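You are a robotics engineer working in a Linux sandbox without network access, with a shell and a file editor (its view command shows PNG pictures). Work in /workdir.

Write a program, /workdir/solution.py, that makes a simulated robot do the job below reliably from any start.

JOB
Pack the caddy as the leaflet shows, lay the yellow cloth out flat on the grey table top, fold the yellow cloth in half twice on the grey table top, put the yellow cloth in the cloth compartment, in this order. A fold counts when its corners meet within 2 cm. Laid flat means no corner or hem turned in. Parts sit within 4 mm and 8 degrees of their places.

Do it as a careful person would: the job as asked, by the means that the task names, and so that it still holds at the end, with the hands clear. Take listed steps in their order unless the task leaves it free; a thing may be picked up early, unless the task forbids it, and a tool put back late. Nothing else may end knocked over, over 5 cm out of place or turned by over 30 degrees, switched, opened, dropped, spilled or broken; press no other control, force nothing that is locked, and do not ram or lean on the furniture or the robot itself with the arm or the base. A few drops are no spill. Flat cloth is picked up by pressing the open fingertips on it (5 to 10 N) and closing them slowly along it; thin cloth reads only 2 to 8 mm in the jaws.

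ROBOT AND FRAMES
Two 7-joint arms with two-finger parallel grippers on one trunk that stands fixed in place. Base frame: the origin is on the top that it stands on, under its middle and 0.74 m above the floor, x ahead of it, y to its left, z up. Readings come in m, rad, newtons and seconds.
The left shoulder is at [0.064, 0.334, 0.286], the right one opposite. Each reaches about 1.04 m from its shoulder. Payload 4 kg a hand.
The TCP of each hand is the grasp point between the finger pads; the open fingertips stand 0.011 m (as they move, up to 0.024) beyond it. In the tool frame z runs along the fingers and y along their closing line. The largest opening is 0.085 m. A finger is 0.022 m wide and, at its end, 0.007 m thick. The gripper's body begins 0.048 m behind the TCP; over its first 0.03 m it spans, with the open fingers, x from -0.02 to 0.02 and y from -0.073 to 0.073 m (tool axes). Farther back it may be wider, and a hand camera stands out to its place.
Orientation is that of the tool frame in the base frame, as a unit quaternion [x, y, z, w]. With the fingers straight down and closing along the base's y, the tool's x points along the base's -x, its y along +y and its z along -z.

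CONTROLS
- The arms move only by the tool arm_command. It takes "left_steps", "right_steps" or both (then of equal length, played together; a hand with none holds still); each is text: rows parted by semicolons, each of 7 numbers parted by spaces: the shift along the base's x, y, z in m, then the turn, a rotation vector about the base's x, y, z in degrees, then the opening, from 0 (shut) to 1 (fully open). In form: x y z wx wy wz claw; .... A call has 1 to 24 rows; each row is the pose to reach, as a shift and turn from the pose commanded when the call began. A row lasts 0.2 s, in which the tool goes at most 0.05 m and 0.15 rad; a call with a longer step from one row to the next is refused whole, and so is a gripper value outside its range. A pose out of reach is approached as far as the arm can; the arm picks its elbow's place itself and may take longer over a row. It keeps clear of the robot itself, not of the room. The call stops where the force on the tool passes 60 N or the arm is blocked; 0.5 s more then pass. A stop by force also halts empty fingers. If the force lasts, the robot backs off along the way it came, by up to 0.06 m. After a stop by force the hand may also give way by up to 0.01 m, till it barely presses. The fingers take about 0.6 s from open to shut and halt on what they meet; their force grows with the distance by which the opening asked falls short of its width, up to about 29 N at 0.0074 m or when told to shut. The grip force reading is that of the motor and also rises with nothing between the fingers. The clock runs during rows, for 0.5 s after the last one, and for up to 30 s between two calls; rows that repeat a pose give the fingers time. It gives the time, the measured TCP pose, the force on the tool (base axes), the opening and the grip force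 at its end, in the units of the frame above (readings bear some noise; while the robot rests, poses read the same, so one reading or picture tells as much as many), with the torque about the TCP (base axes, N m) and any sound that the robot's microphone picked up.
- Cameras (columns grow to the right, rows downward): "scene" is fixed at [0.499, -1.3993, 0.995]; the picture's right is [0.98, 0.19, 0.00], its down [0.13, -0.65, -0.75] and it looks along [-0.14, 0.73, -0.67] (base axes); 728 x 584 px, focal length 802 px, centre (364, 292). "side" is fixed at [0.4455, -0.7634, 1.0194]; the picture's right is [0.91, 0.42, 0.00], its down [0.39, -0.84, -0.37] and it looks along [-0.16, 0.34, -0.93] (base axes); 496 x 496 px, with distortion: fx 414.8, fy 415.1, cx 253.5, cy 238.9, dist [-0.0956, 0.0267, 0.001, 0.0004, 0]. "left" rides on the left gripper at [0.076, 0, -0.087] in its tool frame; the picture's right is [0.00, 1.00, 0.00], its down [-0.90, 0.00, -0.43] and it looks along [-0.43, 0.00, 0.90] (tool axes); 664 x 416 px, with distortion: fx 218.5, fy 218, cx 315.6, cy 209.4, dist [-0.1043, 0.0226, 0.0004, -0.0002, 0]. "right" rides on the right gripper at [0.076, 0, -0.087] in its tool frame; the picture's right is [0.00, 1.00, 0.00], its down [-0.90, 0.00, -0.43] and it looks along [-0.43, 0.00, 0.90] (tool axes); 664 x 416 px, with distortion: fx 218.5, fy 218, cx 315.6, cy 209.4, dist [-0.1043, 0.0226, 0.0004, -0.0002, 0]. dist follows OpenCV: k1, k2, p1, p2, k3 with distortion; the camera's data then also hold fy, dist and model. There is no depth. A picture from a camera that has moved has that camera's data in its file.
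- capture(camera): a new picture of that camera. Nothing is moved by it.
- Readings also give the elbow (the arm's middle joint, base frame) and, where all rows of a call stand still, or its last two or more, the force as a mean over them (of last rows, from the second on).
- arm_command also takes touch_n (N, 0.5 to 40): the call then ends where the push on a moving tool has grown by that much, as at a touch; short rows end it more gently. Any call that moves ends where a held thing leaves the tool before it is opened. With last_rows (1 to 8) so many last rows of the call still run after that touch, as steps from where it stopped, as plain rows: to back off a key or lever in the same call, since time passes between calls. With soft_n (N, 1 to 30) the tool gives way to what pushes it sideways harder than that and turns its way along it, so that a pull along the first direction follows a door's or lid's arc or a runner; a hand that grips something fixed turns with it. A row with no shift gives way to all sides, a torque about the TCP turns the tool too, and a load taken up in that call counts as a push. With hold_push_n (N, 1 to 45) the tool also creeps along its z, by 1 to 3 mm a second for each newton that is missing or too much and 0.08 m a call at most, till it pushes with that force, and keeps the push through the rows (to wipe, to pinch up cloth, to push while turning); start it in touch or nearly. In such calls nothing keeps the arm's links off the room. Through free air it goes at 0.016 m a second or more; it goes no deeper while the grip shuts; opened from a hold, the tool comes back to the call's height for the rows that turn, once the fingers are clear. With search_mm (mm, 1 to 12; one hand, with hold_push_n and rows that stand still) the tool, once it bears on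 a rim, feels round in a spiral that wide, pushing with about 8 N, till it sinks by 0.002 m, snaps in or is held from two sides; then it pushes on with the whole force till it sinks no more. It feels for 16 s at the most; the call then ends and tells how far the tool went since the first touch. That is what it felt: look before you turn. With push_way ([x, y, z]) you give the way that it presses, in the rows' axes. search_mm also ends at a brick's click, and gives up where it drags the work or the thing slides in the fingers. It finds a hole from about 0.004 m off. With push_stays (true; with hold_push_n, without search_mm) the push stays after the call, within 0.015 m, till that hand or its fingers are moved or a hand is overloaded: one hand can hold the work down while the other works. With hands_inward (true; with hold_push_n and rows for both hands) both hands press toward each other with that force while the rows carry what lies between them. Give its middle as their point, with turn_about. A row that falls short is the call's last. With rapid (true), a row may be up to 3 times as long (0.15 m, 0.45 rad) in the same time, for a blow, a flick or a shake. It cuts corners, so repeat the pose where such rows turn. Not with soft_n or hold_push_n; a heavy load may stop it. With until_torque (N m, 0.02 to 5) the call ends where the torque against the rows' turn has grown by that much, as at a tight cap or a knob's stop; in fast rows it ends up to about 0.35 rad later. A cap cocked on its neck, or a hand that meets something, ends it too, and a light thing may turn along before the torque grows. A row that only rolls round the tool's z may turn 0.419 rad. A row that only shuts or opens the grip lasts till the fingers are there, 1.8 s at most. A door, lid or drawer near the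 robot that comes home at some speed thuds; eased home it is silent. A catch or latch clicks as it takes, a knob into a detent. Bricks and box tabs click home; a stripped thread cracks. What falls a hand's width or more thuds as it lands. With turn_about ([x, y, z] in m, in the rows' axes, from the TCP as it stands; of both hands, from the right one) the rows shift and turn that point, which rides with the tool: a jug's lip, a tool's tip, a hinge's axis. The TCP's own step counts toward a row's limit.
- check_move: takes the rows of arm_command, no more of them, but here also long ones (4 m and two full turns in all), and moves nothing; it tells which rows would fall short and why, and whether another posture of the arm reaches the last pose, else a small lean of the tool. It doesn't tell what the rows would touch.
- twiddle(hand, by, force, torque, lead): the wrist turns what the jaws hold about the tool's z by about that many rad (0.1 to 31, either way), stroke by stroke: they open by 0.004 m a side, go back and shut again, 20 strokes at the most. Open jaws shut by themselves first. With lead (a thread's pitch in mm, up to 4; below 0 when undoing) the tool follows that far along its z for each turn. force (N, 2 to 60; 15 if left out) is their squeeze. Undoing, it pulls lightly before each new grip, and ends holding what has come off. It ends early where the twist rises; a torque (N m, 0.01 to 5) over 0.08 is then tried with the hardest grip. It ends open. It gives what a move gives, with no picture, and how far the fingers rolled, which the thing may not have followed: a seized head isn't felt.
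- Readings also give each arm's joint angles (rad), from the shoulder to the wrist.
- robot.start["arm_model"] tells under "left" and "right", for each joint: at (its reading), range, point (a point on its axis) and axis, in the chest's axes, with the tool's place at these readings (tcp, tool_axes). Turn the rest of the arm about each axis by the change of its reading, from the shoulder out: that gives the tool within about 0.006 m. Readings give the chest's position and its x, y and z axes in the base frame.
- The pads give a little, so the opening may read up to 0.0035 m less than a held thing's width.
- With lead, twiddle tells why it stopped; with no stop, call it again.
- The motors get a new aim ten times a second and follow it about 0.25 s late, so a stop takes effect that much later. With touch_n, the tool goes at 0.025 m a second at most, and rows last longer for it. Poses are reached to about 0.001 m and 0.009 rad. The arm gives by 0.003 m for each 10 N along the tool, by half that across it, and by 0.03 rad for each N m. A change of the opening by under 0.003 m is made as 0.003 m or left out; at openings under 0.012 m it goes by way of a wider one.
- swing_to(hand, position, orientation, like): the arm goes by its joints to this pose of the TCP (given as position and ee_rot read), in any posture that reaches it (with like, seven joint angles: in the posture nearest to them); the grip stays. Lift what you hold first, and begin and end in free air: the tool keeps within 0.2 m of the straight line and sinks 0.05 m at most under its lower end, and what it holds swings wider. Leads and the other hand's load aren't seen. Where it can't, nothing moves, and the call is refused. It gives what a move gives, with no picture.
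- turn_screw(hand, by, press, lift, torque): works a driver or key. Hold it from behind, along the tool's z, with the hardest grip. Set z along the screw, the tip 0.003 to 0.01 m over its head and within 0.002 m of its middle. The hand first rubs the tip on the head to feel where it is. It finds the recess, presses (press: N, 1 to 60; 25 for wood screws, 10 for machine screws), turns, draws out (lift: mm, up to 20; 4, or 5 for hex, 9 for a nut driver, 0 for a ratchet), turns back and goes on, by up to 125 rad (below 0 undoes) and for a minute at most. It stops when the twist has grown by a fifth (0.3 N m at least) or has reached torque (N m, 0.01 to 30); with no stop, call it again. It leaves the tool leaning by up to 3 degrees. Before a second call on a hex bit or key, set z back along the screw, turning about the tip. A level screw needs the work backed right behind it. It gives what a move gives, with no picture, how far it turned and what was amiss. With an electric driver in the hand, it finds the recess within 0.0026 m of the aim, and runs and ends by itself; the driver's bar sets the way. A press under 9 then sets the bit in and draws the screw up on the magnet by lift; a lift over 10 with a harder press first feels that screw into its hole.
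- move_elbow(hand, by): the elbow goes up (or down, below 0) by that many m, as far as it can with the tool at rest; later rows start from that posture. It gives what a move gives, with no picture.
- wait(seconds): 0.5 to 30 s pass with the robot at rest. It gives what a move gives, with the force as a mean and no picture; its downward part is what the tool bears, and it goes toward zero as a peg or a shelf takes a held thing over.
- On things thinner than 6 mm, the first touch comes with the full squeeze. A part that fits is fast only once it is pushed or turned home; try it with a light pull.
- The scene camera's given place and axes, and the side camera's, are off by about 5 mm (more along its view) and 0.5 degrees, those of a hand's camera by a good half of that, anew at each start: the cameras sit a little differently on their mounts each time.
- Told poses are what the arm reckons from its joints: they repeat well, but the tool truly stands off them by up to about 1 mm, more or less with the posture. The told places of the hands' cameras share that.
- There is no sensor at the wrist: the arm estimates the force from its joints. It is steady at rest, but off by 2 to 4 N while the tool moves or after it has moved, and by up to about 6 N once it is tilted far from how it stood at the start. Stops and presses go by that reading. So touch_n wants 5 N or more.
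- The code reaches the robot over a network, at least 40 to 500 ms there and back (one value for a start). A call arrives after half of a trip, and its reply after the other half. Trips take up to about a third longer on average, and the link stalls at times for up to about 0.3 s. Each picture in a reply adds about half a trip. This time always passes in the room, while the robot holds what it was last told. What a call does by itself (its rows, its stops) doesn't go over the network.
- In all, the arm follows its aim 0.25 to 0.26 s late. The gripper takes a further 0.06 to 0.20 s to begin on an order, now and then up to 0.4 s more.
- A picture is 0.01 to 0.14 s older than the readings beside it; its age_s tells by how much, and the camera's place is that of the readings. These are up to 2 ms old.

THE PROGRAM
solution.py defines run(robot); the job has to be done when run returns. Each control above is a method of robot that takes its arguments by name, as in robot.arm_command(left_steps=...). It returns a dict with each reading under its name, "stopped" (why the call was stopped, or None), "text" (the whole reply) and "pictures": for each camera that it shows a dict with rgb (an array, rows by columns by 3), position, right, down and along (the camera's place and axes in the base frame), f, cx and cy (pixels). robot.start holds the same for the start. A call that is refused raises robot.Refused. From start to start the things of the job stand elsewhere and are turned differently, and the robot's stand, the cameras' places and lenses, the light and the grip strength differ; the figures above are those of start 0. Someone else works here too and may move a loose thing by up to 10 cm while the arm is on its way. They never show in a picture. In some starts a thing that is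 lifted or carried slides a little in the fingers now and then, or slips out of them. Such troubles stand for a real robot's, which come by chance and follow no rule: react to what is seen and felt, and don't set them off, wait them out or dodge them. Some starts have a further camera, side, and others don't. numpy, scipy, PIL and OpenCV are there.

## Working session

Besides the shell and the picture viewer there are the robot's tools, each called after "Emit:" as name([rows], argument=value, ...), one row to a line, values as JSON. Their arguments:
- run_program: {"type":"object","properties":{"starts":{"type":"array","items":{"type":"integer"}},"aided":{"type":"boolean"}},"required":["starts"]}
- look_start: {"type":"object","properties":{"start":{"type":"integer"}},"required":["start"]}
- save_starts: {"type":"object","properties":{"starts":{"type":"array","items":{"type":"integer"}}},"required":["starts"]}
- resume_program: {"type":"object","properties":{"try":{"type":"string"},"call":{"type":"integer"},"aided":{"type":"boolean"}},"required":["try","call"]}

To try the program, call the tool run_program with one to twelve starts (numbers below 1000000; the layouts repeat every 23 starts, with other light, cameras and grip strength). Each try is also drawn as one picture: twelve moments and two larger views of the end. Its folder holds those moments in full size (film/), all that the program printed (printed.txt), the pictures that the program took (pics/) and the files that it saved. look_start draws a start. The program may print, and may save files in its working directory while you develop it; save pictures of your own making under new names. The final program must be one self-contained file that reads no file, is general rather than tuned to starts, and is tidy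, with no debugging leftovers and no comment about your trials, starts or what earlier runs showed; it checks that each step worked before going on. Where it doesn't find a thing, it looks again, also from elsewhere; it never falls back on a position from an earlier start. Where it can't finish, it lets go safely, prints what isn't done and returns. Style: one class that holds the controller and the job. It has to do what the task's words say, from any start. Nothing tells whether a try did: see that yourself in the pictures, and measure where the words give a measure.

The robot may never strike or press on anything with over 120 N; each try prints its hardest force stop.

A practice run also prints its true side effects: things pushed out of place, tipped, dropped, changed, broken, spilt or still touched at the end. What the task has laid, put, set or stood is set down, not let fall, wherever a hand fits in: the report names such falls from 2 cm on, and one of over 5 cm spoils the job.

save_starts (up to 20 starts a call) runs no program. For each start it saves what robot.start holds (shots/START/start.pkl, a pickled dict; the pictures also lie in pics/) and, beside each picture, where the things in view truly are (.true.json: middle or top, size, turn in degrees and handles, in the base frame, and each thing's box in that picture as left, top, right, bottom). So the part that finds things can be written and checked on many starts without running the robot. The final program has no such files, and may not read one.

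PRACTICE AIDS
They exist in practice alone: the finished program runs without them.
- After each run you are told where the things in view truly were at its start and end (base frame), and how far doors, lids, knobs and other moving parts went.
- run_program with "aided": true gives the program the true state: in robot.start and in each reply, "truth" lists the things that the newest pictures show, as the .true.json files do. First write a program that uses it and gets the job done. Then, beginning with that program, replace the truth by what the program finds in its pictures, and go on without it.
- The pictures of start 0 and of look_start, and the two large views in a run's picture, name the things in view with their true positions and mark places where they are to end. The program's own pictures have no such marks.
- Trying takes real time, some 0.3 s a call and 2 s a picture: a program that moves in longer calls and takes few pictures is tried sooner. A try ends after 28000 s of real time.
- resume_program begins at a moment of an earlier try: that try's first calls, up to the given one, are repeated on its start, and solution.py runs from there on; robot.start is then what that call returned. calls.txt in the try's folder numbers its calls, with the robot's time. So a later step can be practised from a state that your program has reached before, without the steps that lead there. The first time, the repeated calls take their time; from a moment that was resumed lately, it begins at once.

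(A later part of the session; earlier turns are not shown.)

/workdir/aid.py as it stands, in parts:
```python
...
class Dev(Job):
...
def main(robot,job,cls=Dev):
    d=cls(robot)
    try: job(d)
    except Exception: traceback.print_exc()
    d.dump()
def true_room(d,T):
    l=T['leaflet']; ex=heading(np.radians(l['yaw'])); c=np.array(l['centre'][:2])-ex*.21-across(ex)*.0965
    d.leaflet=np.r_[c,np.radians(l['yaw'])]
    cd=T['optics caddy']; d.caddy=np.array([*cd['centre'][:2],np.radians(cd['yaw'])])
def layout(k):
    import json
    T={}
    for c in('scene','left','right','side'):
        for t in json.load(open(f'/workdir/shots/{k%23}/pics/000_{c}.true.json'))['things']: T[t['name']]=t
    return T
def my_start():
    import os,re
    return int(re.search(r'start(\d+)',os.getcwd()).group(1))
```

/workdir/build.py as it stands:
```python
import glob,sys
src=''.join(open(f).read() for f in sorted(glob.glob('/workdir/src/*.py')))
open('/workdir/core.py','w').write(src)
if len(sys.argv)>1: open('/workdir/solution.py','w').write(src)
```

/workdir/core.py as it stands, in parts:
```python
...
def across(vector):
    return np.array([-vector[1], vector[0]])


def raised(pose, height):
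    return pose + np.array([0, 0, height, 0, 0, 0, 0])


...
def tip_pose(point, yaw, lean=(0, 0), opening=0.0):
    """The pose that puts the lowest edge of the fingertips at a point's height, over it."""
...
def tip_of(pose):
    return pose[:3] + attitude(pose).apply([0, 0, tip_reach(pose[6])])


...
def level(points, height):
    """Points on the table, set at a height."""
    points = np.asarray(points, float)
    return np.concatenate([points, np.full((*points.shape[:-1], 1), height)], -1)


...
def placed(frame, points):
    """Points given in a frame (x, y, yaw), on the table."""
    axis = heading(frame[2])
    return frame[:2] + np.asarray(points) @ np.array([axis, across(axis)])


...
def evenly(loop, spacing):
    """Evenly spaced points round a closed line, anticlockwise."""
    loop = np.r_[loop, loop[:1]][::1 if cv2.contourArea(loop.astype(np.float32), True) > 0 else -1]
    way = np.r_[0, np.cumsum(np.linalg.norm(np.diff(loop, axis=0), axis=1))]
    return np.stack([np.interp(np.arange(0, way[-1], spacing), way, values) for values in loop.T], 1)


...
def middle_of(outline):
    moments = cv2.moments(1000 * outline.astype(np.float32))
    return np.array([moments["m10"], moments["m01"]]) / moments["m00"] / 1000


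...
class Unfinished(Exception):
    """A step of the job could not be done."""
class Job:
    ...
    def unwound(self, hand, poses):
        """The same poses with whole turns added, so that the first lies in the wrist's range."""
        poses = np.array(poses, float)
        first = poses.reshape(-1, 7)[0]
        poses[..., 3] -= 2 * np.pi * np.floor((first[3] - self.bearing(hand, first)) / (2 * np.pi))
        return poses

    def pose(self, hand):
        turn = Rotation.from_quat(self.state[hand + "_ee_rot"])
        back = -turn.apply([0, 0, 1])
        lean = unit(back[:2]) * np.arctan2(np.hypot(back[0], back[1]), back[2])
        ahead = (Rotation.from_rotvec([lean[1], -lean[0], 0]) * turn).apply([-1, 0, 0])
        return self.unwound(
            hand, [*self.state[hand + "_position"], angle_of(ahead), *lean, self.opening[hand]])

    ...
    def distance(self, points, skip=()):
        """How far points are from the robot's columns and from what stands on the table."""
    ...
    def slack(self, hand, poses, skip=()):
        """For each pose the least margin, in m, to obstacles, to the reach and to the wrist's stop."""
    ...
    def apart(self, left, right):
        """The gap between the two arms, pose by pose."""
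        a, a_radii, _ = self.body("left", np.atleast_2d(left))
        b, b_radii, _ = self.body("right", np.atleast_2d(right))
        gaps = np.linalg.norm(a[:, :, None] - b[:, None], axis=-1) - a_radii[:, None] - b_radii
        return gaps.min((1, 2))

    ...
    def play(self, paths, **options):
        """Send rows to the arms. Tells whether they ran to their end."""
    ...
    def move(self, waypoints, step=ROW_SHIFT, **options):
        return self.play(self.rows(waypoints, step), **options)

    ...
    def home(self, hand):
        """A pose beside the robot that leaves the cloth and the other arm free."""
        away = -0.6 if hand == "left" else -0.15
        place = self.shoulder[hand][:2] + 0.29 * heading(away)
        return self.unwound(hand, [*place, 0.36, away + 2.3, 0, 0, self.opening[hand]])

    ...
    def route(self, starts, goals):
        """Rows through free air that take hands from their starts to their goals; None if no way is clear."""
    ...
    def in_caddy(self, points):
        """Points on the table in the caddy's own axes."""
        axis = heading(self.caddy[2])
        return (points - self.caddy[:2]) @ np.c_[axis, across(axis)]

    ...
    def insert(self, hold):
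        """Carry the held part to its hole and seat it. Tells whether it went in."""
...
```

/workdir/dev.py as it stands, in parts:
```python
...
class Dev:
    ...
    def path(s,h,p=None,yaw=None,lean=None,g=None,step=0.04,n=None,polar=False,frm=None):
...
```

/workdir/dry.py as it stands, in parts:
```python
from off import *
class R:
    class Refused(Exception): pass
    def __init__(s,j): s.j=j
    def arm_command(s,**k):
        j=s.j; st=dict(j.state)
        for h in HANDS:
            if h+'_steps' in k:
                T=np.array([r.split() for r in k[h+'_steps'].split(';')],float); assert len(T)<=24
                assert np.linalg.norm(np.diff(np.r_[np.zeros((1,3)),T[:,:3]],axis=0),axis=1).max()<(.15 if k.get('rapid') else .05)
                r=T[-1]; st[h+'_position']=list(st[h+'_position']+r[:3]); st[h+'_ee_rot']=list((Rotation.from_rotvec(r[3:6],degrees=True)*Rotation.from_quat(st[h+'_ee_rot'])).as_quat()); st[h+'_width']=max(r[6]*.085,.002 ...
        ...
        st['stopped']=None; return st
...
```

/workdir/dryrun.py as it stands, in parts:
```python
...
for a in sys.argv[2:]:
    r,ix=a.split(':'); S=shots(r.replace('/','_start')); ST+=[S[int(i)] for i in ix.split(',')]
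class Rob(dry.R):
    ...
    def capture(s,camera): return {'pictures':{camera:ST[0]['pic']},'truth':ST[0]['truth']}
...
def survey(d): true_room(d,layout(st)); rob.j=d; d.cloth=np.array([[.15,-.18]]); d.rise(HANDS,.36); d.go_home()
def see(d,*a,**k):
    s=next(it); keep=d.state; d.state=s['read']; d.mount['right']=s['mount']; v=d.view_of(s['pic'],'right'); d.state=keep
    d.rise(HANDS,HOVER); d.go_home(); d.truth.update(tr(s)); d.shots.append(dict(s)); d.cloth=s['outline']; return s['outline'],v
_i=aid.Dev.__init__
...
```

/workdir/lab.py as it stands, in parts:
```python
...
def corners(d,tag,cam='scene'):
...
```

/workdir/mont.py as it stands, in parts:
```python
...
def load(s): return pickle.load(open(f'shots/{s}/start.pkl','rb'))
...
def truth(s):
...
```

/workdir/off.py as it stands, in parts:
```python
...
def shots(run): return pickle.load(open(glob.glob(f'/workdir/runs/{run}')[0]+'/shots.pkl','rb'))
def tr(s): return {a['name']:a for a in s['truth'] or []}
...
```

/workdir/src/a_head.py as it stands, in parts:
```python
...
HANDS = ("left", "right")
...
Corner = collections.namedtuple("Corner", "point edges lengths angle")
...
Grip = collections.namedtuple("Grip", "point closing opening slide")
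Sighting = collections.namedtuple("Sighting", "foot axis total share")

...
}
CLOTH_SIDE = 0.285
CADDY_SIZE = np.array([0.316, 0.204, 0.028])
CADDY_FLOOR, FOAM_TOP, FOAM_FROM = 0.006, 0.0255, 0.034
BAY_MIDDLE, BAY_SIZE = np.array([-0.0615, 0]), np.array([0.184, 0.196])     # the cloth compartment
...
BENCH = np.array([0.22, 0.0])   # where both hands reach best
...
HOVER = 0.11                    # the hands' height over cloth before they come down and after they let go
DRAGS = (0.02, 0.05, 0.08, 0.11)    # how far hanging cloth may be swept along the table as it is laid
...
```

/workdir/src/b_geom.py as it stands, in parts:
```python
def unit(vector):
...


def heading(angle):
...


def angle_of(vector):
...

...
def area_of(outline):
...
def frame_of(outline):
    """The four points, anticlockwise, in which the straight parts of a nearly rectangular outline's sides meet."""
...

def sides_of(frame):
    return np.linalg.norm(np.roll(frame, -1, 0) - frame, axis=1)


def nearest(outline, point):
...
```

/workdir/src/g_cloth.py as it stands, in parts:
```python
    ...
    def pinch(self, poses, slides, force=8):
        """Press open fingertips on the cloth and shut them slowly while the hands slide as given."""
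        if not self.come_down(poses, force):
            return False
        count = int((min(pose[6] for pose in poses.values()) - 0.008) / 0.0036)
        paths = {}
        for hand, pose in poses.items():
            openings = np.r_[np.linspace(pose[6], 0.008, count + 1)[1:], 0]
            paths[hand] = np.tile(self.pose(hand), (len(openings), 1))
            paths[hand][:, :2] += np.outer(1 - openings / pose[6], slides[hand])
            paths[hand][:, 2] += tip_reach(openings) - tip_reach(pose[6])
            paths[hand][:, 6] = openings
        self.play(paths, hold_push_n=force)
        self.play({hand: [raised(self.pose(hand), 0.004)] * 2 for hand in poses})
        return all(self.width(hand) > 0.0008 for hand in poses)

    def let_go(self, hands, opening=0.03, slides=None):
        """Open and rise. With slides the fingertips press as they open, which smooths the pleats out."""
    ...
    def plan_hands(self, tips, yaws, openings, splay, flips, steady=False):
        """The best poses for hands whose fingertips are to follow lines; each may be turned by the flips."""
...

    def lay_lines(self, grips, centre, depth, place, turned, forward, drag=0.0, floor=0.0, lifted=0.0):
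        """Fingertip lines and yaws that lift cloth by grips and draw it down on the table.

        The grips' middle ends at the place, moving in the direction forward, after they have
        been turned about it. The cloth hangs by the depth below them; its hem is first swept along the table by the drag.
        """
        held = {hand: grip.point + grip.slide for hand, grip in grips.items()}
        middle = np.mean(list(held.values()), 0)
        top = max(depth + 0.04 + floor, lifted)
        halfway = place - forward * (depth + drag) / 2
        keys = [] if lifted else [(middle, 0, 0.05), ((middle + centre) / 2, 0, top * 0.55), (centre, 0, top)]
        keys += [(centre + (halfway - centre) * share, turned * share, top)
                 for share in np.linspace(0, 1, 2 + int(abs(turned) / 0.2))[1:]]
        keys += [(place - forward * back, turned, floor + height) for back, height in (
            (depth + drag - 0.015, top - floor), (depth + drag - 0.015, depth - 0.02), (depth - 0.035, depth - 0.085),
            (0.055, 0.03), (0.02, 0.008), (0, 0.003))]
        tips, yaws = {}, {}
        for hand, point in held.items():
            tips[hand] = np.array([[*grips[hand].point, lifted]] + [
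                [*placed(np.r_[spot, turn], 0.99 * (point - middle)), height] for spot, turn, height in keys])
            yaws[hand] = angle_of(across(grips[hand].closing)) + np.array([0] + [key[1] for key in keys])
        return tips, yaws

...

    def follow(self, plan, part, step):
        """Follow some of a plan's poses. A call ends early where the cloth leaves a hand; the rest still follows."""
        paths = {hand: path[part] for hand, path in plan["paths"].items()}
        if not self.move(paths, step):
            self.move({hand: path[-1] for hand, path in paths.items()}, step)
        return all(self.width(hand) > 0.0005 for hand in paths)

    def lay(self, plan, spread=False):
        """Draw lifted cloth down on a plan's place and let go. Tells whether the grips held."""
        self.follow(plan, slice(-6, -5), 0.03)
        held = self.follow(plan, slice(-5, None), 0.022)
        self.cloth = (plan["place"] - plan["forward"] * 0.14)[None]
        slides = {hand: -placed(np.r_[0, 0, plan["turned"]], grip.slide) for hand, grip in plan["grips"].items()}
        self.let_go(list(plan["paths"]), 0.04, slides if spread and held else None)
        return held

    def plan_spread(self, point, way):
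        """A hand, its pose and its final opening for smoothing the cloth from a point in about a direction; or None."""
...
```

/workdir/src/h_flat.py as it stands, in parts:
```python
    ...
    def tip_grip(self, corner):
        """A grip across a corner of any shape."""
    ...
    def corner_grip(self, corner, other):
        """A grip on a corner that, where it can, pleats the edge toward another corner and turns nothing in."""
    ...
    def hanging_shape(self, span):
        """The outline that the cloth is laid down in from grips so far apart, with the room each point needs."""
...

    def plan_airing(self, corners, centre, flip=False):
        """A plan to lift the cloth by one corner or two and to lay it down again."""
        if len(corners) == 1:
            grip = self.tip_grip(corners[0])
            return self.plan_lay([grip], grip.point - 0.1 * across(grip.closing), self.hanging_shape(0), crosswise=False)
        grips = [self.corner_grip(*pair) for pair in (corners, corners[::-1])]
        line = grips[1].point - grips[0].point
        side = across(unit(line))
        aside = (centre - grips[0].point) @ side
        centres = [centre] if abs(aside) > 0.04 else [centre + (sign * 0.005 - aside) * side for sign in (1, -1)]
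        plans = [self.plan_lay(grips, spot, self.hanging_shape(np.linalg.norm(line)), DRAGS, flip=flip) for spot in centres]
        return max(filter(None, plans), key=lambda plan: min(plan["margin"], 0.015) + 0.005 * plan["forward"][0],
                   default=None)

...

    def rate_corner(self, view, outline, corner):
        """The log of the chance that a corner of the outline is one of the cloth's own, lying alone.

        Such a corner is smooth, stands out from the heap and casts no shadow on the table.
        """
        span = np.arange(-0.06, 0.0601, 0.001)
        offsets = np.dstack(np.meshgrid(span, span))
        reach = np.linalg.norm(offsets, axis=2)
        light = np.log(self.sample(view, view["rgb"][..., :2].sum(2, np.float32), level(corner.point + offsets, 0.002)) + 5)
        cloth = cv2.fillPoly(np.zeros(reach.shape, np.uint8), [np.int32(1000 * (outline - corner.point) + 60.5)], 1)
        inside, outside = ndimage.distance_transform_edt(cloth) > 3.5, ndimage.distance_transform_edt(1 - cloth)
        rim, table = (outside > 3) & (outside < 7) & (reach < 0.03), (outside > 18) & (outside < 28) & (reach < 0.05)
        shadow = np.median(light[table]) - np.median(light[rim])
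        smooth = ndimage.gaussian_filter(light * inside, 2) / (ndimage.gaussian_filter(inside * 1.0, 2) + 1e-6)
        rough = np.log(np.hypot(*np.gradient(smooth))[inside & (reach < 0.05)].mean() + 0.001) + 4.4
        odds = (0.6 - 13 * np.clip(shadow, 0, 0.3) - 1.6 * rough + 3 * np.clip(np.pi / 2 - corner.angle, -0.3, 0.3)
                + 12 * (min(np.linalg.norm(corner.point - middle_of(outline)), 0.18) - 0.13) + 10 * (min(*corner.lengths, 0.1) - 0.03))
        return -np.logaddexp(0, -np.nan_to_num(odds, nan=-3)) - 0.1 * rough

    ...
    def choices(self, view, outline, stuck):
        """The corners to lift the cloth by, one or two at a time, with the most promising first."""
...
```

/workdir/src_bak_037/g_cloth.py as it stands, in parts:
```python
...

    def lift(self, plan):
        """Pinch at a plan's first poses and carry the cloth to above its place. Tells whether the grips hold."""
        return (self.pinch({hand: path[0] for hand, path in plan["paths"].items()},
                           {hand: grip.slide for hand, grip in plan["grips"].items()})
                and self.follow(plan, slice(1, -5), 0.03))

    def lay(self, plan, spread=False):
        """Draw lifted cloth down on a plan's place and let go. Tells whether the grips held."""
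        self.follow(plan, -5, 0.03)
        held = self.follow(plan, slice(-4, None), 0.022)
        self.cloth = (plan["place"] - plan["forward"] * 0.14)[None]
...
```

```bash
cd /workdir && python3 - <<'E'
f='src/b_geom.py'
s=open(f).read()
s=s.replace('''def sides_of(frame):''','''def square_near(frame):
    """The corners of a square of the cloth's size that lie nearest to a frame's."""
    middle, quarters = frame.mean(0), np.arange(4) * np.pi / 2
    yaw = angle_of(heading(angle_of((frame - middle).T) - quarters).sum(1))
    return middle + heading(yaw + quarters).T * SEEN_SIDE / np.sqrt(2)


def sides_of(frame):''')
open(f,'w').write(s)
f='src/a_head.py'
s=open(f).read()
s=s.replace('CLOTH_SIDE = 0.285\n','CLOTH_SIDE, SEEN_SIDE = 0.285, 0.281    # its rim blurs into the table in a picture\n')
open(f,'w').write(s)
E
python3 build.py; cat > t17.py <<'E'
from off import *
import glob
rows=[]
for r in sorted(sum([glob.glob(f'runs/{a}_*') for a in sys.argv[1:]],[])):
    for i,s in enumerate(pickle.load(open(r+'/shots.pkl','rb'))):
        if 'outline' not in s: continue
        o=s['outline']; a=area_of(o)/.285**2
        if a<.935: continue
        F=square_near(frame_of(o)); c=tr(s)['yellow cloth']; C=np.array(c['own_corners']); k=[np.linalg.norm(C[:,:2]-f,axis=1).argmin() for f in F]
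        gap=[np.linalg.norm(nearest(o,f)-f)*(1 if cv2.pointPolygonTest(o.astype(np.float32),tuple(f),False)<0 else -1) for f in F]
        m=F.mean(0); tin=[(f-C[j,:2])@unit(f-m) for f,j in zip(F,k)]
        dev=max((cv2.pointPolygonTest(F.astype(np.float32),tuple(p),True)) for p in o)
        rows.append((max(gap),f"{r[6:8]}/{r[14:]:2}:{s['tag']:3} a{a:.3f} t{c['lies_open']:.2f} top{c['top_z']*1000:2.0f} dev{dev*1000:2.0f} gap{np.round(np.array(gap)*1000).astype(int)} in{np.round(np.array(tin)*1000).astype(int)} z{np.round(C[k,2]*1000).astype(int)}"))
for _,l in sorted(rows): print(l)
E
python3 t17.py 037 041 042 043 | head -48
```

```text
41/1 :S6  a0.972 t0.97 top11 dev 4 gap[4 4 3 2] in[ 1 -1 -1  0] z[1 1 1 1]
41/0 :S5  a0.987 t0.99 top10 dev 4 gap[-1  5 -1  4] in[-2  3 -3  2] z[6 1 2 5]
41/3 :S3  a0.978 t0.98 top 9 dev 3 gap[ 5  5  2 -1] in[ 4  3  0 -4] z[5 1 1 1]
37/19:S4  a0.975 t0.98 top13 dev10 gap[4 2 5 2] in[ 2 -3  2  0] z[2 1 1 1]
41/6 :S5  a0.968 t0.97 top 9 dev 4 gap[3 6 5 3] in[2 4 3 0] z[6 1 2 1]
41/6 :S4  a0.970 t0.97 top 9 dev 6 gap[2 5 7 2] in[ 1  2  4 -1] z[6 2 2 1]
41/0 :S11 a0.969 t0.97 top11 dev 6 gap[ 6 -1  7 -1] in[ 1 -2  5 -2] z[ 1 11  2  4]
41/0 :S6  a0.962 t0.96 top12 dev 7 gap[7 7 7 2] in[4 1 5 0] z[1 9 1 2]
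37/21:S8  a0.963 t0.96 top15 dev 9 gap[4 2 6 7] in[ 1 -1  5  5] z[1 1 1 1]
41/4 :S8  a0.977 t0.98 top10 dev 5 gap[5 8 1 1] in[ 4  4 -5  0] z[1 2 1 1]
41/6 :S11 a0.964 t0.96 top10 dev 7 gap[8 4 5 2] in[ 6 -1  2 -2] z[2 1 1 1]
43/11:S4  a0.973 t0.99 top22 dev 6 gap[2 8 3 2] in[-6 15  3 -5] z[ 2 22  6  4]
43/11:S2  a0.968 t0.99 top21 dev 6 gap[2 9 3 4] in[-5 14  4 -3] z[ 2 21  6  4]
41/6 :S6  a0.945 t0.95 top14 dev 8 gap[9 7 6 3] in[8 5 4 1] z[5 2 2 9]
37/18:S6  a0.961 t0.95 top11 dev10 gap[11  7  4  7] in[7 3 0 5] z[9 1 1 2]
41/0 :S7  a0.948 t0.95 top 9 dev 9 gap[ 6  1 11  9] in[ 3 -1 10  7] z[1 7 1 5]
43/11:S3  a0.970 t0.99 top23 dev 8 gap[ 2 12  2  2] in[-5 19  3 -4] z[ 2 23  6  4]
37/18:S5  a0.952 t0.94 top19 dev 9 gap[13  4 11  1] in[11  0  7  2] z[1 1 3 8]
41/8 :S4  a0.961 t0.96 top15 dev10 gap[10 13  5  6] in[ 6 13  7  3] z[ 1 15 13  1]
41/1 :S9  a0.960 t0.96 top11 dev 9 gap[ 2 12  4 13] in[ 0  9  0 22] z[1 1 1 1]
43/11:S1  a0.961 t0.98 top23 dev10 gap[ 2 14  2  5] in[-5 22  3 -1] z[ 2 23  6  4]
41/8 :S3  a0.955 t0.96 top16 dev10 gap[ 1 15  3  3] in[ 0 16  1  1] z[ 1 16  6  1]
37/22:S3  a0.942 t0.94 top12 dev10 gap[15  7  8  9] in[14  7  8  2] z[ 1  4  8 10]
41/7 :S9  a0.979 t0.98 top15 dev11 gap[15 -3  3  3] in[12 -1 -1 -2] z[1 8 1 1]
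41/8 :S5  a0.937 t0.94 top15 dev10 gap[ 8 15 11 11] in[ 5 16  7 10] z[ 1 15  4  1]
41/3 :S4  a0.953 t0.95 top16 dev13 gap[ 6 15  7  1] in[ 4 10  5 -3] z[5 3 1 1]
41/4 :S7  a0.938 t0.94 top15 dev12 gap[11 15 -1 10] in[ 9 12 -4  8] z[1 1 1 2]
41/1 :S7  a0.953 t0.95 top 9 dev14 gap[ 5  7 15  2] in[ 2  3 11  0] z[1 1 1 1]
37/14:S6  a0.972 t0.97 top13 dev12 gap[15  4  2  4] in[23  0  0  1] z[1 1 1 1]
43/11:S0  a0.961 t0.98 top17 dev11 gap[ 2 16  3  5] in[-5 28  4 -1] z[ 2 16  6  4]
42/11:S2  a0.959 t0.98 top17 dev12 gap[ 3 16  3  5] in[-5 29  4 -1] z[ 2 16  6  4]
37/16:S8  a0.951 t0.96 top12 dev12 gap[ 8  4 17  6] in[ 5  0 26  3] z[1 1 1 3]
42/11:S1  a0.947 t0.96 top16 dev13 gap[ 4 18  7 14] in[-4 31  7  9] z[ 2 16  6  1]
37/18:S4  a0.950 t0.95 top15 dev13 gap[10  4 18  5] in[ 8 -2 13  7] z[ 1  1  1 11]
41/7 :S6  a0.955 t0.95 top21 dev13 gap[19  3 12  1] in[16  9 14 -3] z[ 1 17 21  1]
41/4 :S6  a0.944 t0.95 top17 dev14 gap[ 3 19  1  6] in[ 0 15 -5  4] z[1 1 1 6]
41/1 :S8  a0.937 t0.93 top13 dev19 gap[ 6 19  2 19] in[ 4 17 -2 29] z[1 1 1 1]
41/8 :S9  a0.965 t0.96 top 9 dev16 gap[ 3 20  9  1] in[ 3 17  6  0] z[9 6 2 4]
41/7 :S11 a0.938 t0.94 top16 dev15 gap[21 17 11  1] in[34 11  6 -4] z[1 4 1 1]
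41/7 :S8  a0.949 t0.94 top14 dev15 gap[22  5 12  3] in[35  6  8 -2] z[1 8 2 1]
41/7 :S10 a0.973 t0.98 top13 dev15 gap[22 -1  4 -1] in[36  1  0 -5] z[1 9 1 1]
37/20:S7  a0.946 t0.94 top18 dev16 gap[ 7  4 22 14] in[ 3  1 30 16] z[1 1 1 1]
37/20:S8  a0.985 t0.98 top17 dev16 gap[ 2  0 22 -1] in[-2 -3 33 -5] z[5 1 1 1]
41/5 :S9  a0.944 t0.95 top17 dev16 gap[ 5 15  1 23] in[ 3 23 -4 32] z[ 1  8  1 14]
41/7 :S7  a0.961 t0.96 top15 dev16 gap[23  3  6  2] in[37  8  1 -3] z[ 1 15  1  1]
41/5 :S11 a0.955 t0.96 top18 dev19 gap[ 5 24  1 17] in[ 3 32 -5 25] z[ 1 17  1  8]
37/14:S5  a0.957 t0.96 top16 dev19 gap[15  2 26  4] in[13 -4 43  4] z[3 1 1 1]
41/5 :S10 a0.944 t0.94 top18 dev21 gap[13  3 27  6] in[19 -1 36  0] z[ 9  1 15  1]
```

```bash
cd /workdir && python3 - <<'E'
def sub(f,a,b,n=1):
    s=open(f).read(); assert s.count(a)>=1,(f,a); open(f,'w').write(s.replace(a,b) if n==0 else s.replace(a,b,n))
g='src/g_cloth.py'
s=open(g).read()
i,j=s.index('    def lay_lines('),s.index('    def follow(')
s=s[:i]+'''    def lay_lines(self, grips, centre, hang, place, turned, forward, drag, lifted):
        """Fingertip lines and yaws that lift cloth by grips and draw it down on the table.

        The grips' middle ends at the place, moving in the direction forward, after they have been
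        turned about it. The cloth hangs that far below them, and its hem is swept along the table by the drag.
        """
        held = {hand: grip.point + grip.slide for hand, grip in grips.items()}
        middle = np.mean(list(held.values()), 0)
        top, run_up = max(hang + 0.09, lifted), hang + 0.035 + drag
        halfway = place - forward * run_up / 2
        keys = [] if lifted else [(middle, 0, 0.05), ((middle + centre) / 2, 0, top * 0.55), (centre, 0, top)]
        keys += [(centre + (halfway - centre) * share, turned * share, top)
                 for share in np.linspace(0, 1, 2 + int(abs(turned) / 0.2))[1:]]
        keys += [(place - forward * back, turned, height) for back, height in (
            (run_up, top), (run_up, hang + 0.03), (hang + 0.015, hang - 0.035), (0.055, 0.03), (0.02, 0.008), (0, 0.003))]
        tips, yaws = {}, {}
        for hand, point in held.items():
            tips[hand] = np.array([[*grips[hand].point, lifted]] + [
                [*placed(np.r_[spot, turn], 0.99 * (point - middle)), height] for spot, turn, height in keys])
            yaws[hand] = angle_of(across(grips[hand].closing)) + np.array([0] + [key[1] for key in keys])
        return tips, yaws

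    def plan_lay(self, grips, centre, forward, shape, hang, drags, splay=0.0, lifted=0.0):
        """Choose hands and a free place on the table for lifting the cloth by grips and laying it down.

        The cloth is lifted over its centre and comes to lie behind the grips; forward is their way
        before they are turned. The shape lists points of the laid cloth, sideways and back from the grips,
        with the room each needs. If the cloth is lifted already, the grips are the left and the right hand's.
        """
        depth = shape[:, 1].max()
        shifts = np.array(list(itertools.product(np.arange(-0.06, 0.08, 0.01), np.arange(-0.1, 0.09, 0.02))))
        candidates = []
        for angle, drag in itertools.product(np.radians(np.arange(0, 360, 15)), drags):
            ahead = heading(angle)
            turned = (angle - angle_of(forward) + np.pi) % (2 * np.pi) - np.pi
            if lifted and abs(turned) > 0.8:
                continue
            places = BENCH + shifts + ahead * depth / 2
            swept = np.r_[shape, shape[shape[:, 1] == depth] * (1, 1, 0) + (0, drag, 0)]
            outline = places[:, None] + swept[:, :1] * across(ahead) - swept[:, 1:2] * ahead
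            room = np.min([self.distance(level(outline, height)) - need
                           for height, need in ((0.0, 0.005), (0.09, swept[:, 2]))], (0, 2))
            worth = (np.minimum(room, 0) + 0.3 * np.clip(room, 0, 0.02) - 0.06 * np.linalg.norm(shifts, axis=1)
                     - 0.002 * abs(turned) - 0.015 * ahead[len(grips) - 1] ** 2 + 0.25 * drag)
            candidates += [(worth[k], places[k], ahead, turned, drag) for k in np.argsort(-worth)[:9:4]]
        best = {"worth": -np.inf, "margin": -np.inf}
        for worth, place, ahead, turned, drag in sorted(candidates, key=lambda item: -item[0])[:60]:
            if worth + 0.017 < best["worth"]:
                break
            for hands in [HANDS] if lifted else itertools.permutations(HANDS, len(grips)):
                shared = dict(zip(hands, grips))
                tips, yaws = self.lay_lines(shared, centre, hang, place, turned, ahead, drag, lifted)
                if len(hands) == 2 and min(tips["left"][:, 1] - tips["right"][:, 1]) < -0.06:
                    continue
                score, margin, paths = self.plan_hands(
                    tips, yaws, {hand: grip.opening for hand, grip in shared.items()}, splay,
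                    (0,) if lifted else (0, np.pi))
                if worth + score > best["worth"]:
                    best = {"worth": worth + score, "paths": paths, "grips": shared, "margin": margin,
                            "drag": drag, "place": place, "forward": ahead, "turned": turned}
        if best["margin"] < -0.003:
            return None
        hovering = {hand: raised(path[0], HOVER - path[0][2]) for hand, path in best["paths"].items()}
        return best if lifted or self.route({hand: self.home(hand) for hand in HANDS}, hovering) else None

'''+s[j:]
s=s.replace('''    def lay(self, plan, spread=False):''','''    def lift(self, plan):
        """Pinch the cloth as a plan has it and raise it. Tells whether every hand holds it."""
        if not self.pinch({hand: path[0] for hand, path in plan["paths"].items()},
                          {hand: grip.slide for hand, grip in plan["grips"].items()}):
            self.let_go(list(plan["paths"]), 0.04)
            return False
        self.follow(plan, slice(1, -6), 0.03)
        return True

    def lay(self, plan, spread=False):''')
s=s.replace('''        """Pinch the cloth as a plan has it and raise it. Tells whether every hand holds it."""''','''        """Pinch the cloth as a plan has it and raise it. Tells whether the pinch took hold."""''')
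s=s.replace('''        return all(self.width(hand) > 0.0005 for hand in paths)
''','''
    def grips_hold(self, hands):
        return all(self.width(hand) > 0.0006 for hand in hands)
''')
s=s.replace('''        held = self.follow(plan, slice(-5, None), 0.022)
''','''        self.follow(plan, slice(-5, None), 0.022)
        held = self.grips_hold(plan["paths"])
''')
s=s.replace('return all(self.width(hand) > 0.0008 for hand in poses)','return self.grips_hold(poses)')
open(g,'w').write(s)

h='src/h_flat.py'
s=open(h).read()
i,j=s.index('    def plan_airing('),s.index('    def rate_corner(')
s=s[:i]+'''    def plan_airing(self, corners, centre, turn_over=False):
        """A plan to lift the cloth by one corner or two and to lay it down again, or None."""
        if len(corners) == 1:
            grip = self.tip_grip(corners[0])
            outward = across(grip.closing)
            return self.plan_lay([grip], grip.point - 0.1 * outward, outward, self.hanging_shape(0), 0.34, [0])
        grips = [self.corner_grip(*pair) for pair in (corners, corners[::-1])]
        line = grips[1].point - grips[0].point
        side = across(unit(line))
        aside = (centre - grips[0].point) @ side
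        shape = self.hanging_shape(np.linalg.norm(line))
        ways = [(centre, np.sign(aside) * (side if turn_over else -side))]
        if abs(aside) < 0.04:
            ways = [(centre - aside * side, way) for way in (side, -side)]
        plans = [self.plan_lay(grips, *way, shape, shape[:, 1].max() - 0.05, DRAGS) for way in ways]
        return max(filter(None, plans), key=lambda plan: plan["worth"], default=None)

    def stretch(self, plan):
        """Draw the hands apart till the cloth between them is taut, and plan anew how to lay it down."""
        poses = {hand: self.pose(hand) for hand in HANDS}
        line = (tip_of(poses["left"]) - tip_of(poses["right"]))[:2]
        ways = {hand: np.r_[sign * unit(line), np.zeros(5)] for hand, sign in zip(HANDS, (1, -1))}
        steps = np.arange(0.002, max(0.38 - np.linalg.norm(line), 0.006) / 2, 0.002)
        paths = {hand: poses[hand] + np.outer(steps, ways[hand]) for hand in HANDS}
        count = max(np.r_[np.minimum(*(self.slack(hand, paths[hand]) for hand in HANDS)) > 0, False].argmin(), 1)
        self.play({hand: path[:count] for hand, path in paths.items()}, touch_n=6)
        self.move({hand: self.pose(hand) - 0.004 * ways[hand] for hand in HANDS})
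        tips = np.array([tip_of(self.pose(hand)) for hand in HANDS])
        slides = [placed(np.r_[0, 0, plan["turned"]], plan["grips"][hand].slide) for hand in HANDS]
        grips = [Grip(tip[:2] - slide, -across(heading(self.pose(hand)[3])), 0.0, slide)
                 for hand, tip, slide in zip(HANDS, tips, slides)]
        forward = across(unit(line)) * np.sign(across(line) @ plan["forward"])
        shape = self.hanging_shape(np.linalg.norm(tips[0] - tips[1]))
        return self.plan_lay(grips, tips[:, :2].mean(0), forward, shape, shape[:, 1].max() - 0.05, DRAGS,
                             lifted=tips[:, 2].mean()) or plan

    def air(self, plan, smooth=True):
        """Lift the cloth, stretch it if both hands hold it, and lay it down."""
        if not self.lift(plan):
            return
        if len(plan["paths"]) == 2 and self.grips_hold(HANDS):
            taut = self.stretch(plan)
            if taut is not plan:
                self.follow(taut, slice(1, -6), 0.03)
            plan = taut
        self.released = np.array([tip_of(path[-1])[:2] for path in plan["paths"].values()])
        self.lay(plan, smooth)

'''+s[j:]
s+='''
    def flaws(self, outline):
        """Where an outline falls short of the flat cloth's, worst first; None if it is far from square."""
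        if area_of(outline) < 0.86 * CLOTH_SIDE ** 2 or sides_of(frame_of(outline)).min() < 0.245:
            return None
        square, loop = square_near(frame_of(outline)), outline.astype(np.float32)
        flaws = []
        for corner, after in zip(square, np.roll(square, -1, 0)):
            for spots, way in (([corner], unit(corner - square.mean(0))),
                               (corner + np.outer(np.linspace(0.25, 0.75, 9), after - corner), unit(across(corner - after)))):
                depths = [-cv2.pointPolygonTest(loop, tuple(spot), True) for spot in spots]
                flaws.append(Flaw(max(depths), spots[np.argmax(depths)], way))
        return sorted(flaws, key=lambda flaw: -flaw.depth)

    def smooth_out(self, flaws, tried):
        """Spread the cloth toward the worst flaw that is still worth a try. Tells whether there was one."""
        for flaw in flaws:
            before = [earlier.depth for earlier in tried if earlier.way @ flaw.way > 0.9]
            if flaw.depth < 0.007 or len(tried) > 6 or before and (
                    len(before) > 2 or flaw.depth < FLAT_WITHIN or flaw.depth > before[-1] - 0.002):
                continue
            plan = self.plan_spread(flaw.spot - flaw.way * min(2 * flaw.depth + 0.022, 0.075), flaw.way)
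            if plan:
                tried.append(flaw)
                self.spread(*plan)
                return True
        return False

    def plan_turning_over(self, outline):
        """If a corner is cut off, a plan that lays the cloth on its other face, where the flap can be reached."""
        frame = frame_of(outline)
        gaps = np.array([np.linalg.norm(nearest(outline, point) - point) for point in frame])

        def corner(index, other):
            edges = np.array([unit(frame[(index + step) % 4] - frame[index]) for step in (1, -1)])
            past_flap = max(1.4 * gaps[index] - 0.005, 0) * unit(frame[other] - frame[index])
            return Corner(frame[index] + past_flap, edges, np.zeros(2), np.pi / 2)

        worst = gaps.argmax()
        for other in sorted(((worst + 1) % 4, (worst - 1) % 4), key=lambda index: -gaps[index]):
            plan = gaps[worst] > 0.011 and self.plan_airing([corner(worst, other), corner(other, worst)], frame.mean(0), True)
            if plan:
                return plan
        return None

    def flatten(self):
        """Air and smooth the cloth till it lies flat. Gives its outline."""
        shares, tried = [], []
        for count in range(70):
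            outline, view = self.see_cloth()
            flaws = self.flaws(outline)
            if flaws:
                if self.smooth_out(flaws, tried):
                    continue
                if flaws[0].depth < FLAT_WITHIN + 0.0002 * max(count - 30, 0):
                    return outline
                plan = self.plan_turning_over(outline) if tried else None
                if plan:
                    tried = []
                    self.air(plan, smooth=False)
                    continue
            shares.append(area_of(outline) / CLOTH_SIDE ** 2)
            stuck = len(shares) > 2 and shares[-1] < 0.6 and max(shares[-2:]) < shares[-3] + 0.05
            shares, tried = [] if stuck else shares, []
            plans = (self.plan_airing(corners, middle_of(outline)) for corners in self.choices(view, outline, stuck))
            plan = next(filter(None, plans), None)
            if plan:
                self.air(plan)
        raise Unfinished("the cloth could not be laid flat")
'''
open(h,'w').write(s)
sub('src/a_head.py','Sighting =','# Where an outline falls short of a square: by how much, of which spot, and the direction outward.\nFlaw = collections.namedtuple("Flaw", "depth spot way")\nSighting =')
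sub('src/a_head.py','CADDY_SIZE =','FLAT_WITHIN = 0.0095                    # a corner that is turned in falls shorter than this\nCADDY_SIZE =')
open('src/i_fold.py','w').write('''
    # ---- Folding and stowing ----

    def plan_fold(self, outline, opening, inset, longer, splay):
        """A plan to lift the cloth by the line across the middle of its long sides and to lay it down doubled.

        The forward half ends underneath and goes round the outside of the bend, so it is made longer.
        A corner that curls is best put there.
        """
        frame = frame_of(outline)
        gaps = np.array([np.linalg.norm(nearest(outline, point) - point) for point in frame])
        plans = []
        for turn in range(4):
            (a, b, c, d), curls = np.roll(frame, turn, 0), np.roll(gaps, turn)
            length, width = np.linalg.norm(b + c - a - d) / 2, np.linalg.norm(c + d - a - b) / 2
            if length < 0.2:
                continue
            forward, line = unit(b + c - a - d), unit(c + d - a - b)
            grips = [Grip(end / 2 + sign * inset * line - longer * forward, across(line), opening, np.zeros(2))
                     for end, sign in ((a + b, 1), (c + d, -1))]
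            shape = np.array([(side * width / 4, back, 0.05 if abs(side) == 2 else 0.01)
                              for side in range(-2, 3) for back in (-0.02, 0.05, 0.12)])
            plan = self.plan_lay(grips, frame.mean(0), forward, shape, (length - opening) / 2, self.FOLD_DRAGS, splay)
            if plan:
                plans.append((plan["worth"] + max(curls[1:3]) - max(curls[[0, 3]]), plan))
        return max(plans, key=lambda item: item[0], default=(0, None))[1]

    def fold(self, outline, size, *settings):
        """Fold the cloth in half. Gives its new outline if that has the size wanted, else None."""
        plan = self.plan_fold(outline, *settings)
        if plan is None or not self.lift(plan):
            return None
        self.lay(plan)
        self.crease = plan["forward"]
        outline, _ = self.see_cloth()
        return outline

    def stow(self, outline):
        """Carry the folded cloth to its compartment."""
        frame = frame_of(outline)
        sides = [unit(side) for side in frame + np.roll(frame, 1, 0) - 2 * frame.mean(0)]
        crease = max(sides, key=lambda side: side @ self.crease)
        offset = self.STOW_OFFSET * crease
        opening = self.STOW_OPENING
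        closing = across(crease) if self.STOW_ALONG else crease
        bay = placed(self.caddy, BAY_MIDDLE)
        plans = []
        for quarter in range(4):
            turned = (self.caddy[2] - angle_of(crease) + quarter * np.pi / 2 + np.pi) % (2 * np.pi) - np.pi
            start, end = frame.mean(0) + offset, placed(np.r_[bay, turned], offset)
            back = placed(np.r_[0, 0, turned], offset) * self.STOW_BACK
            keys = [(start, 0, 0), (start, 0, 0.04), (start - offset, 0, 0.12), (start - offset, 0, 0.24)]
            keys += [(start - offset + (end - back - start + offset) * share, turned * share, 0.24) for share in np.linspace(0, 1, 9)[1:]]
            keys += [(end - back, turned, 0.12), (end - back * 0.4, turned, 0.045), (end, turned, CADDY_FLOOR + 0.008)]
            tips = np.array([[*spot, height] for spot, _, height in keys])
            yaws = angle_of(across(closing)) + np.array([key[1] for key in keys])
            plans.append(self.plan_hands({"right": tips}, {"right": yaws}, {"right": opening}, 0, (0, np.pi)))
        _, margin, paths = max(plans, key=lambda plan: plan[0])
        plan = {"paths": paths}
        self.stow_margin = margin
        if not self.pinch({"right": paths["right"][0]}, {"right": np.zeros(2)}):
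            return self.let_go(["right"])
        self.follow(plan, slice(1, -3), 0.025)
        self.follow(plan, slice(-3, None), 0.02)
        self.cloth = bay[None]
        self.let_go(["right"], opening, {"right": np.zeros(2)})
''')
E
cat build.py; python3 build.py; cat > solution.py <<'E'
import sys; sys.path.insert(0,'/workdir')
from lab import *
class D(Dev):
    n=0
    def see_cloth(s,*a,**k):
        s.tag=f'S{s.n}'; o,v=Dev.see_cloth(s,*a,**k); s.shots[-1]['outline']=o; s.tag=''; s.shot=s.shots[-1]
        f=s.flaws(o); print(f"|{s.n}:{area_of(o)/.285**2*100:.0f}"+(f"g{f[0].depth*1000:.0f}" if f else ''),end=''); s.n+=1
        return o,v
    def spread(s,*a): print('s',end=''); Dev.spread(s,*a)
    def air(s,plan,smooth=True):
        s.shot['grips']=list(plan['grips'].values()); print('F' if not smooth else 'aA'[len(plan['grips'])-1],end=''); Dev.air(s,plan,smooth)
    def lay(s,plan,*a):
        if s.folding: s.tag='hang'; s.robot.capture(camera='scene'); s.tag=''
        r=Dev.lay(s,plan,*a)
        if not r: print('!',end='')
        return r
    folding=False
def gaps(d,tag):
    c=d.truth['yellow cloth']; C=np.array(c['own_corners']); f=getattr(d,'crease',np.array([1,0])); L=np.c_[C[:,:2]@f,C[:,:2]@across(f),C[:,2]]; L[:,:2]-=L[:,:2].mean(0)
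    print(f"\n{tag} [{d.robot.n}]",np.round(L*1000).astype(int).tolist(),c['lies_open'],end=' ')
def job(d):
    k=my_start(); d.survey(); o=d.flatten(); gaps(d,'flat'); d.folding=True
    d.FOLD_DRAGS=(.03,.06)
    o=d.fold(o,0,.034,.012,.002,0); gaps(d,'f1'); print(np.round(sides_of(frame_of(o))*1000),end='')
    w=(.06,.045,.075)[k%3]
    o=d.fold(o,0,w,.011,.004,.3); gaps(d,f'f2 w{w}'); print(np.round(sides_of(frame_of(o))*1000),end='')
    d.STOW_OFFSET,d.STOW_OPENING,d.STOW_ALONG,d.STOW_BACK=[(0,.085,1,0),(.03,.06,1,.5),(.055,.05,1,.7),(0,.06,0,0)][k%4]
    d.stow(o); o,v=d.see_cloth(); gaps(d,f'stow{k%4} m{d.stow_margin:.3f}'); print(np.round(d.in_caddy(frame_of(o).mean(0))-BAY_MIDDLE,3))
def run(robot): main(robot,job,D)
E
sed -i "s/^    d.rise(HANDS,HOVER); d.go_home(); d.truth.update/    d.rise(HANDS,HOVER); d.go_home(); d.truth.update/" dryrun.py
python3 - <<'E'
import pickle,sys
sys.path.insert(0,'/workdir')
for r in ('041_start1','041_start11','030_start1','012_start1'):
    print(r,[(i,s['tag']) for i,s in enumerate(pickle.load(open(f'/workdir/runs/{r}/shots.pkl','rb'))) if 'outline' in s])
E
```

```text
import glob,sys
src=''.join(open(f).read() for f in sorted(glob.glob('/workdir/src/*.py')))
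open('/workdir/core.py','w').write(src)
if len(sys.argv)>1: open('/workdir/solution.py','w').write(src)
041_start1 [(6, 'S0'), (8, 'S1'), (10, 'S2'), (12, 'S3'), (13, 'S4'), (15, 'S5'), (17, 'S6'), (18, 'S7'), (20, 'S8'), (22, 'S9'), (24, 'S10'), (25, 'S11')]
041_start11 [(6, 'S0'), (8, 'S1'), (10, 'S2'), (12, 'S3'), (13, 'S4'), (16, 'S5'), (18, 'S6'), (20, 'S7'), (22, 'S8'), (23, 'S9'), (25, 'S10'), (27, 'S11')]
030_start1 []
012_start1 []
```

```bash
cd /workdir && python3 - <<'E'
s=open('dryrun.py').read()
s=s.replace('''    r,ix=a.split(':'); S=''','''    if a[0]=='R':
        w,h,t=map(float,a[2:].split(',')); ST.append({**ST[-1],'outline':evenly(placed(np.r_[.22,0,np.radians(t)],np.array([(1,1),(-1,1),(-1,-1),(1,-1)])*(w/2,h/2)),.002)}); continue
    r,ix=a.split(':'); S=''')
open('dryrun.py','w').write(s)
E
time python3 dryrun.py 1 041/1:6,8,10,12 037/14:13,13,13,13 041/11:20,20 041/1:17,17 R:.281,.143,5 R:.143,.143,5 R:.143,.143,5; python3 dryrun.py 5 041/1:17 R:.281,.143,-10 R:.143,.143,35 R:.143,.143,5
```

```text
|0:21A|1:38A|2:47A|3:90g38s|4:91g35s|5:91g35s|6:91g35s|7:91g35s|8:95g33s|9:95g33s|10:97g4
flat [121] [[89, -177, 1], [-174, -93, 1], [-91, 179, 1], [177, 92, 1]] 0.97 |11:97g4
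f1 [135] [[89, -177, 1], [-174, -93, 1], [-91, 179, 1], [177, 92, 1]] 0.97 [282. 278. 284. 280.]
f2 w0.045 [135] [[89, -177, 1], [-174, -93, 1], [-91, 179, 1], [177, 92, 1]] 0.97 |0:97g4
flat [3] [[89, -177, 1], [-174, -93, 1], [-91, 179, 1], [177, 92, 1]] 0.97 |1:49
f1 [16] [[89, -177, 1], [-174, -93, 1], [-91, 179, 1], [177, 92, 1]] 0.97 [281. 143. 281. 143.]
f2 w0.075 [16] [[89, -177, 1], [-174, -93, 1], [-91, 179, 1], [177, 92, 1]] 0.97 Traceback (most recent call last):
  File "/workdir/aid.py", line 40, in main
    try: job(d)
         ~~~^^^
  File "/workdir/solution.py", line 26, in job
    o=d.fold(o,0,w,.011,.004,.3); gaps(d,f'f2 w{w}'); print(np.round(sides_of(frame_of(o))*1000),end='')
                                                                              ~~~~~~~~^^^
  File "/workdir/core.py", line 212, in frame_of
    frame = cv2.boxPoints(cv2.minAreaRect(1000 * outline.astype(np.float32))) / 1000.0
                                                 ^^^^^^^^^^^^^^
AttributeError: 'NoneType' object has no attribute 'astype'

real	0m7.830s
user	0m7.828s
sys	0m0.113s
Traceback (most recent call last):
  File "/workdir/aid.py", line 40, in main
    try: job(d)
         ~~~^^^
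  File "/workdir/solution.py", line 26, in job
    o=d.fold(o,0,w,.011,.004,.3); gaps(d,f'f2 w{w}'); print(np.round(sides_of(frame_of(o))*1000),end='')
                                                                              ~~~~~~~~^^^
  File "/workdir/core.py", line 212, in frame_of
    frame = cv2.boxPoints(cv2.minAreaRect(1000 * outline.astype(np.float32))) / 1000.0
                                                 ^^^^^^^^^^^^^^
AttributeError: 'NoneType' object has no attribute 'astype'
```

```bash
cd /workdir && cat > t20.py <<'E'
from off import *
from aid import true_room
for k in (1,5,8):
    J=job(k); true_room(J,layout(k))
    for ang in (0,15,-15,90):
        e=heading(np.radians(ang)); n=across(e); c=np.array([.22,0]); out=[]
        for hands in itertools.permutations(HANDS):
            P={h:c+s*.06*n for h,s in zip(hands,(1,-1))}
            best=None
            for fl in itertools.product((0,np.pi),repeat=2):
              for pit in itertools.product((0,.1,.2,.3,.45,.6),repeat=2):
                poses={h:J.unwound(h,tip_pose([*P[h],0],angle_of(n)+f,unit(P[h]-c)*p,.06)) for h,f,p in zip(HANDS,fl,pit)}
                m=(J.slack('left',poses['left'])[0],J.slack('right',poses['right'])[0],J.apart(poses['left'],poses['right'])[0])
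                if best is None or min(m)>min(best[0]): best=(m,fl,pit)
            out.append(f"{np.round(best[0],3)} {np.round(best[1],1)} {best[2]}")
        print(k,ang,*out)
E
python3 t20.py
```

```text
1 0 [0.039 0.039 0.018] [3.1 0. ] (0.1, 0.1) [ 0.068  0.006 -0.069] [0 0] (0, 0.2)
1 15 [0.029 0.02  0.003] [0 0] (0.1, 0.3) [-0.021  0.036 -0.056] [3.1 0. ] (0, 0.2)
1 -15 [0.02  0.029 0.003] [3.1 3.1] (0.3, 0.1) [ 0.056 -0.021 -0.056] [0 0] (0.2, 0)
1 90 [0.022 0.045 0.034] [0 0] (0.2, 0.45) [0.045 0.022 0.034] [0 0] (0.45, 0.2)
5 0 [0.039 0.039 0.018] [3.1 0. ] (0.1, 0.1) [ 0.068  0.006 -0.069] [0 0] (0, 0.2)
5 15 [0.029 0.02  0.003] [0 0] (0.1, 0.3) [ 0.068  0.056 -0.056] [0.  3.1] (0, 0.2)
5 -15 [0.02  0.029 0.003] [3.1 3.1] (0.3, 0.1) [ 0.056 -0.021 -0.056] [0 0] (0.2, 0)
5 90 [0.022 0.024 0.034] [0 0] (0.2, 0.45) [0.024 0.022 0.034] [0 0] (0.45, 0.2)
8 0 [0.039 0.039 0.018] [3.1 0. ] (0.1, 0.1) [ 0.068  0.006 -0.069] [0 0] (0, 0.2)
8 15 [0.029 0.02  0.003] [0 0] (0.1, 0.3) [ 0.068  0.036 -0.056] [0 0] (0, 0.2)
8 -15 [0.02  0.029 0.003] [3.1 3.1] (0.3, 0.1) [ 0.056 -0.021 -0.056] [0 0] (0.2, 0)
8 90 [0.034 0.034 0.039] [0 0] (0.1, 0.6) [0.034 0.034 0.039] [0 0] (0.6, 0.1)
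```

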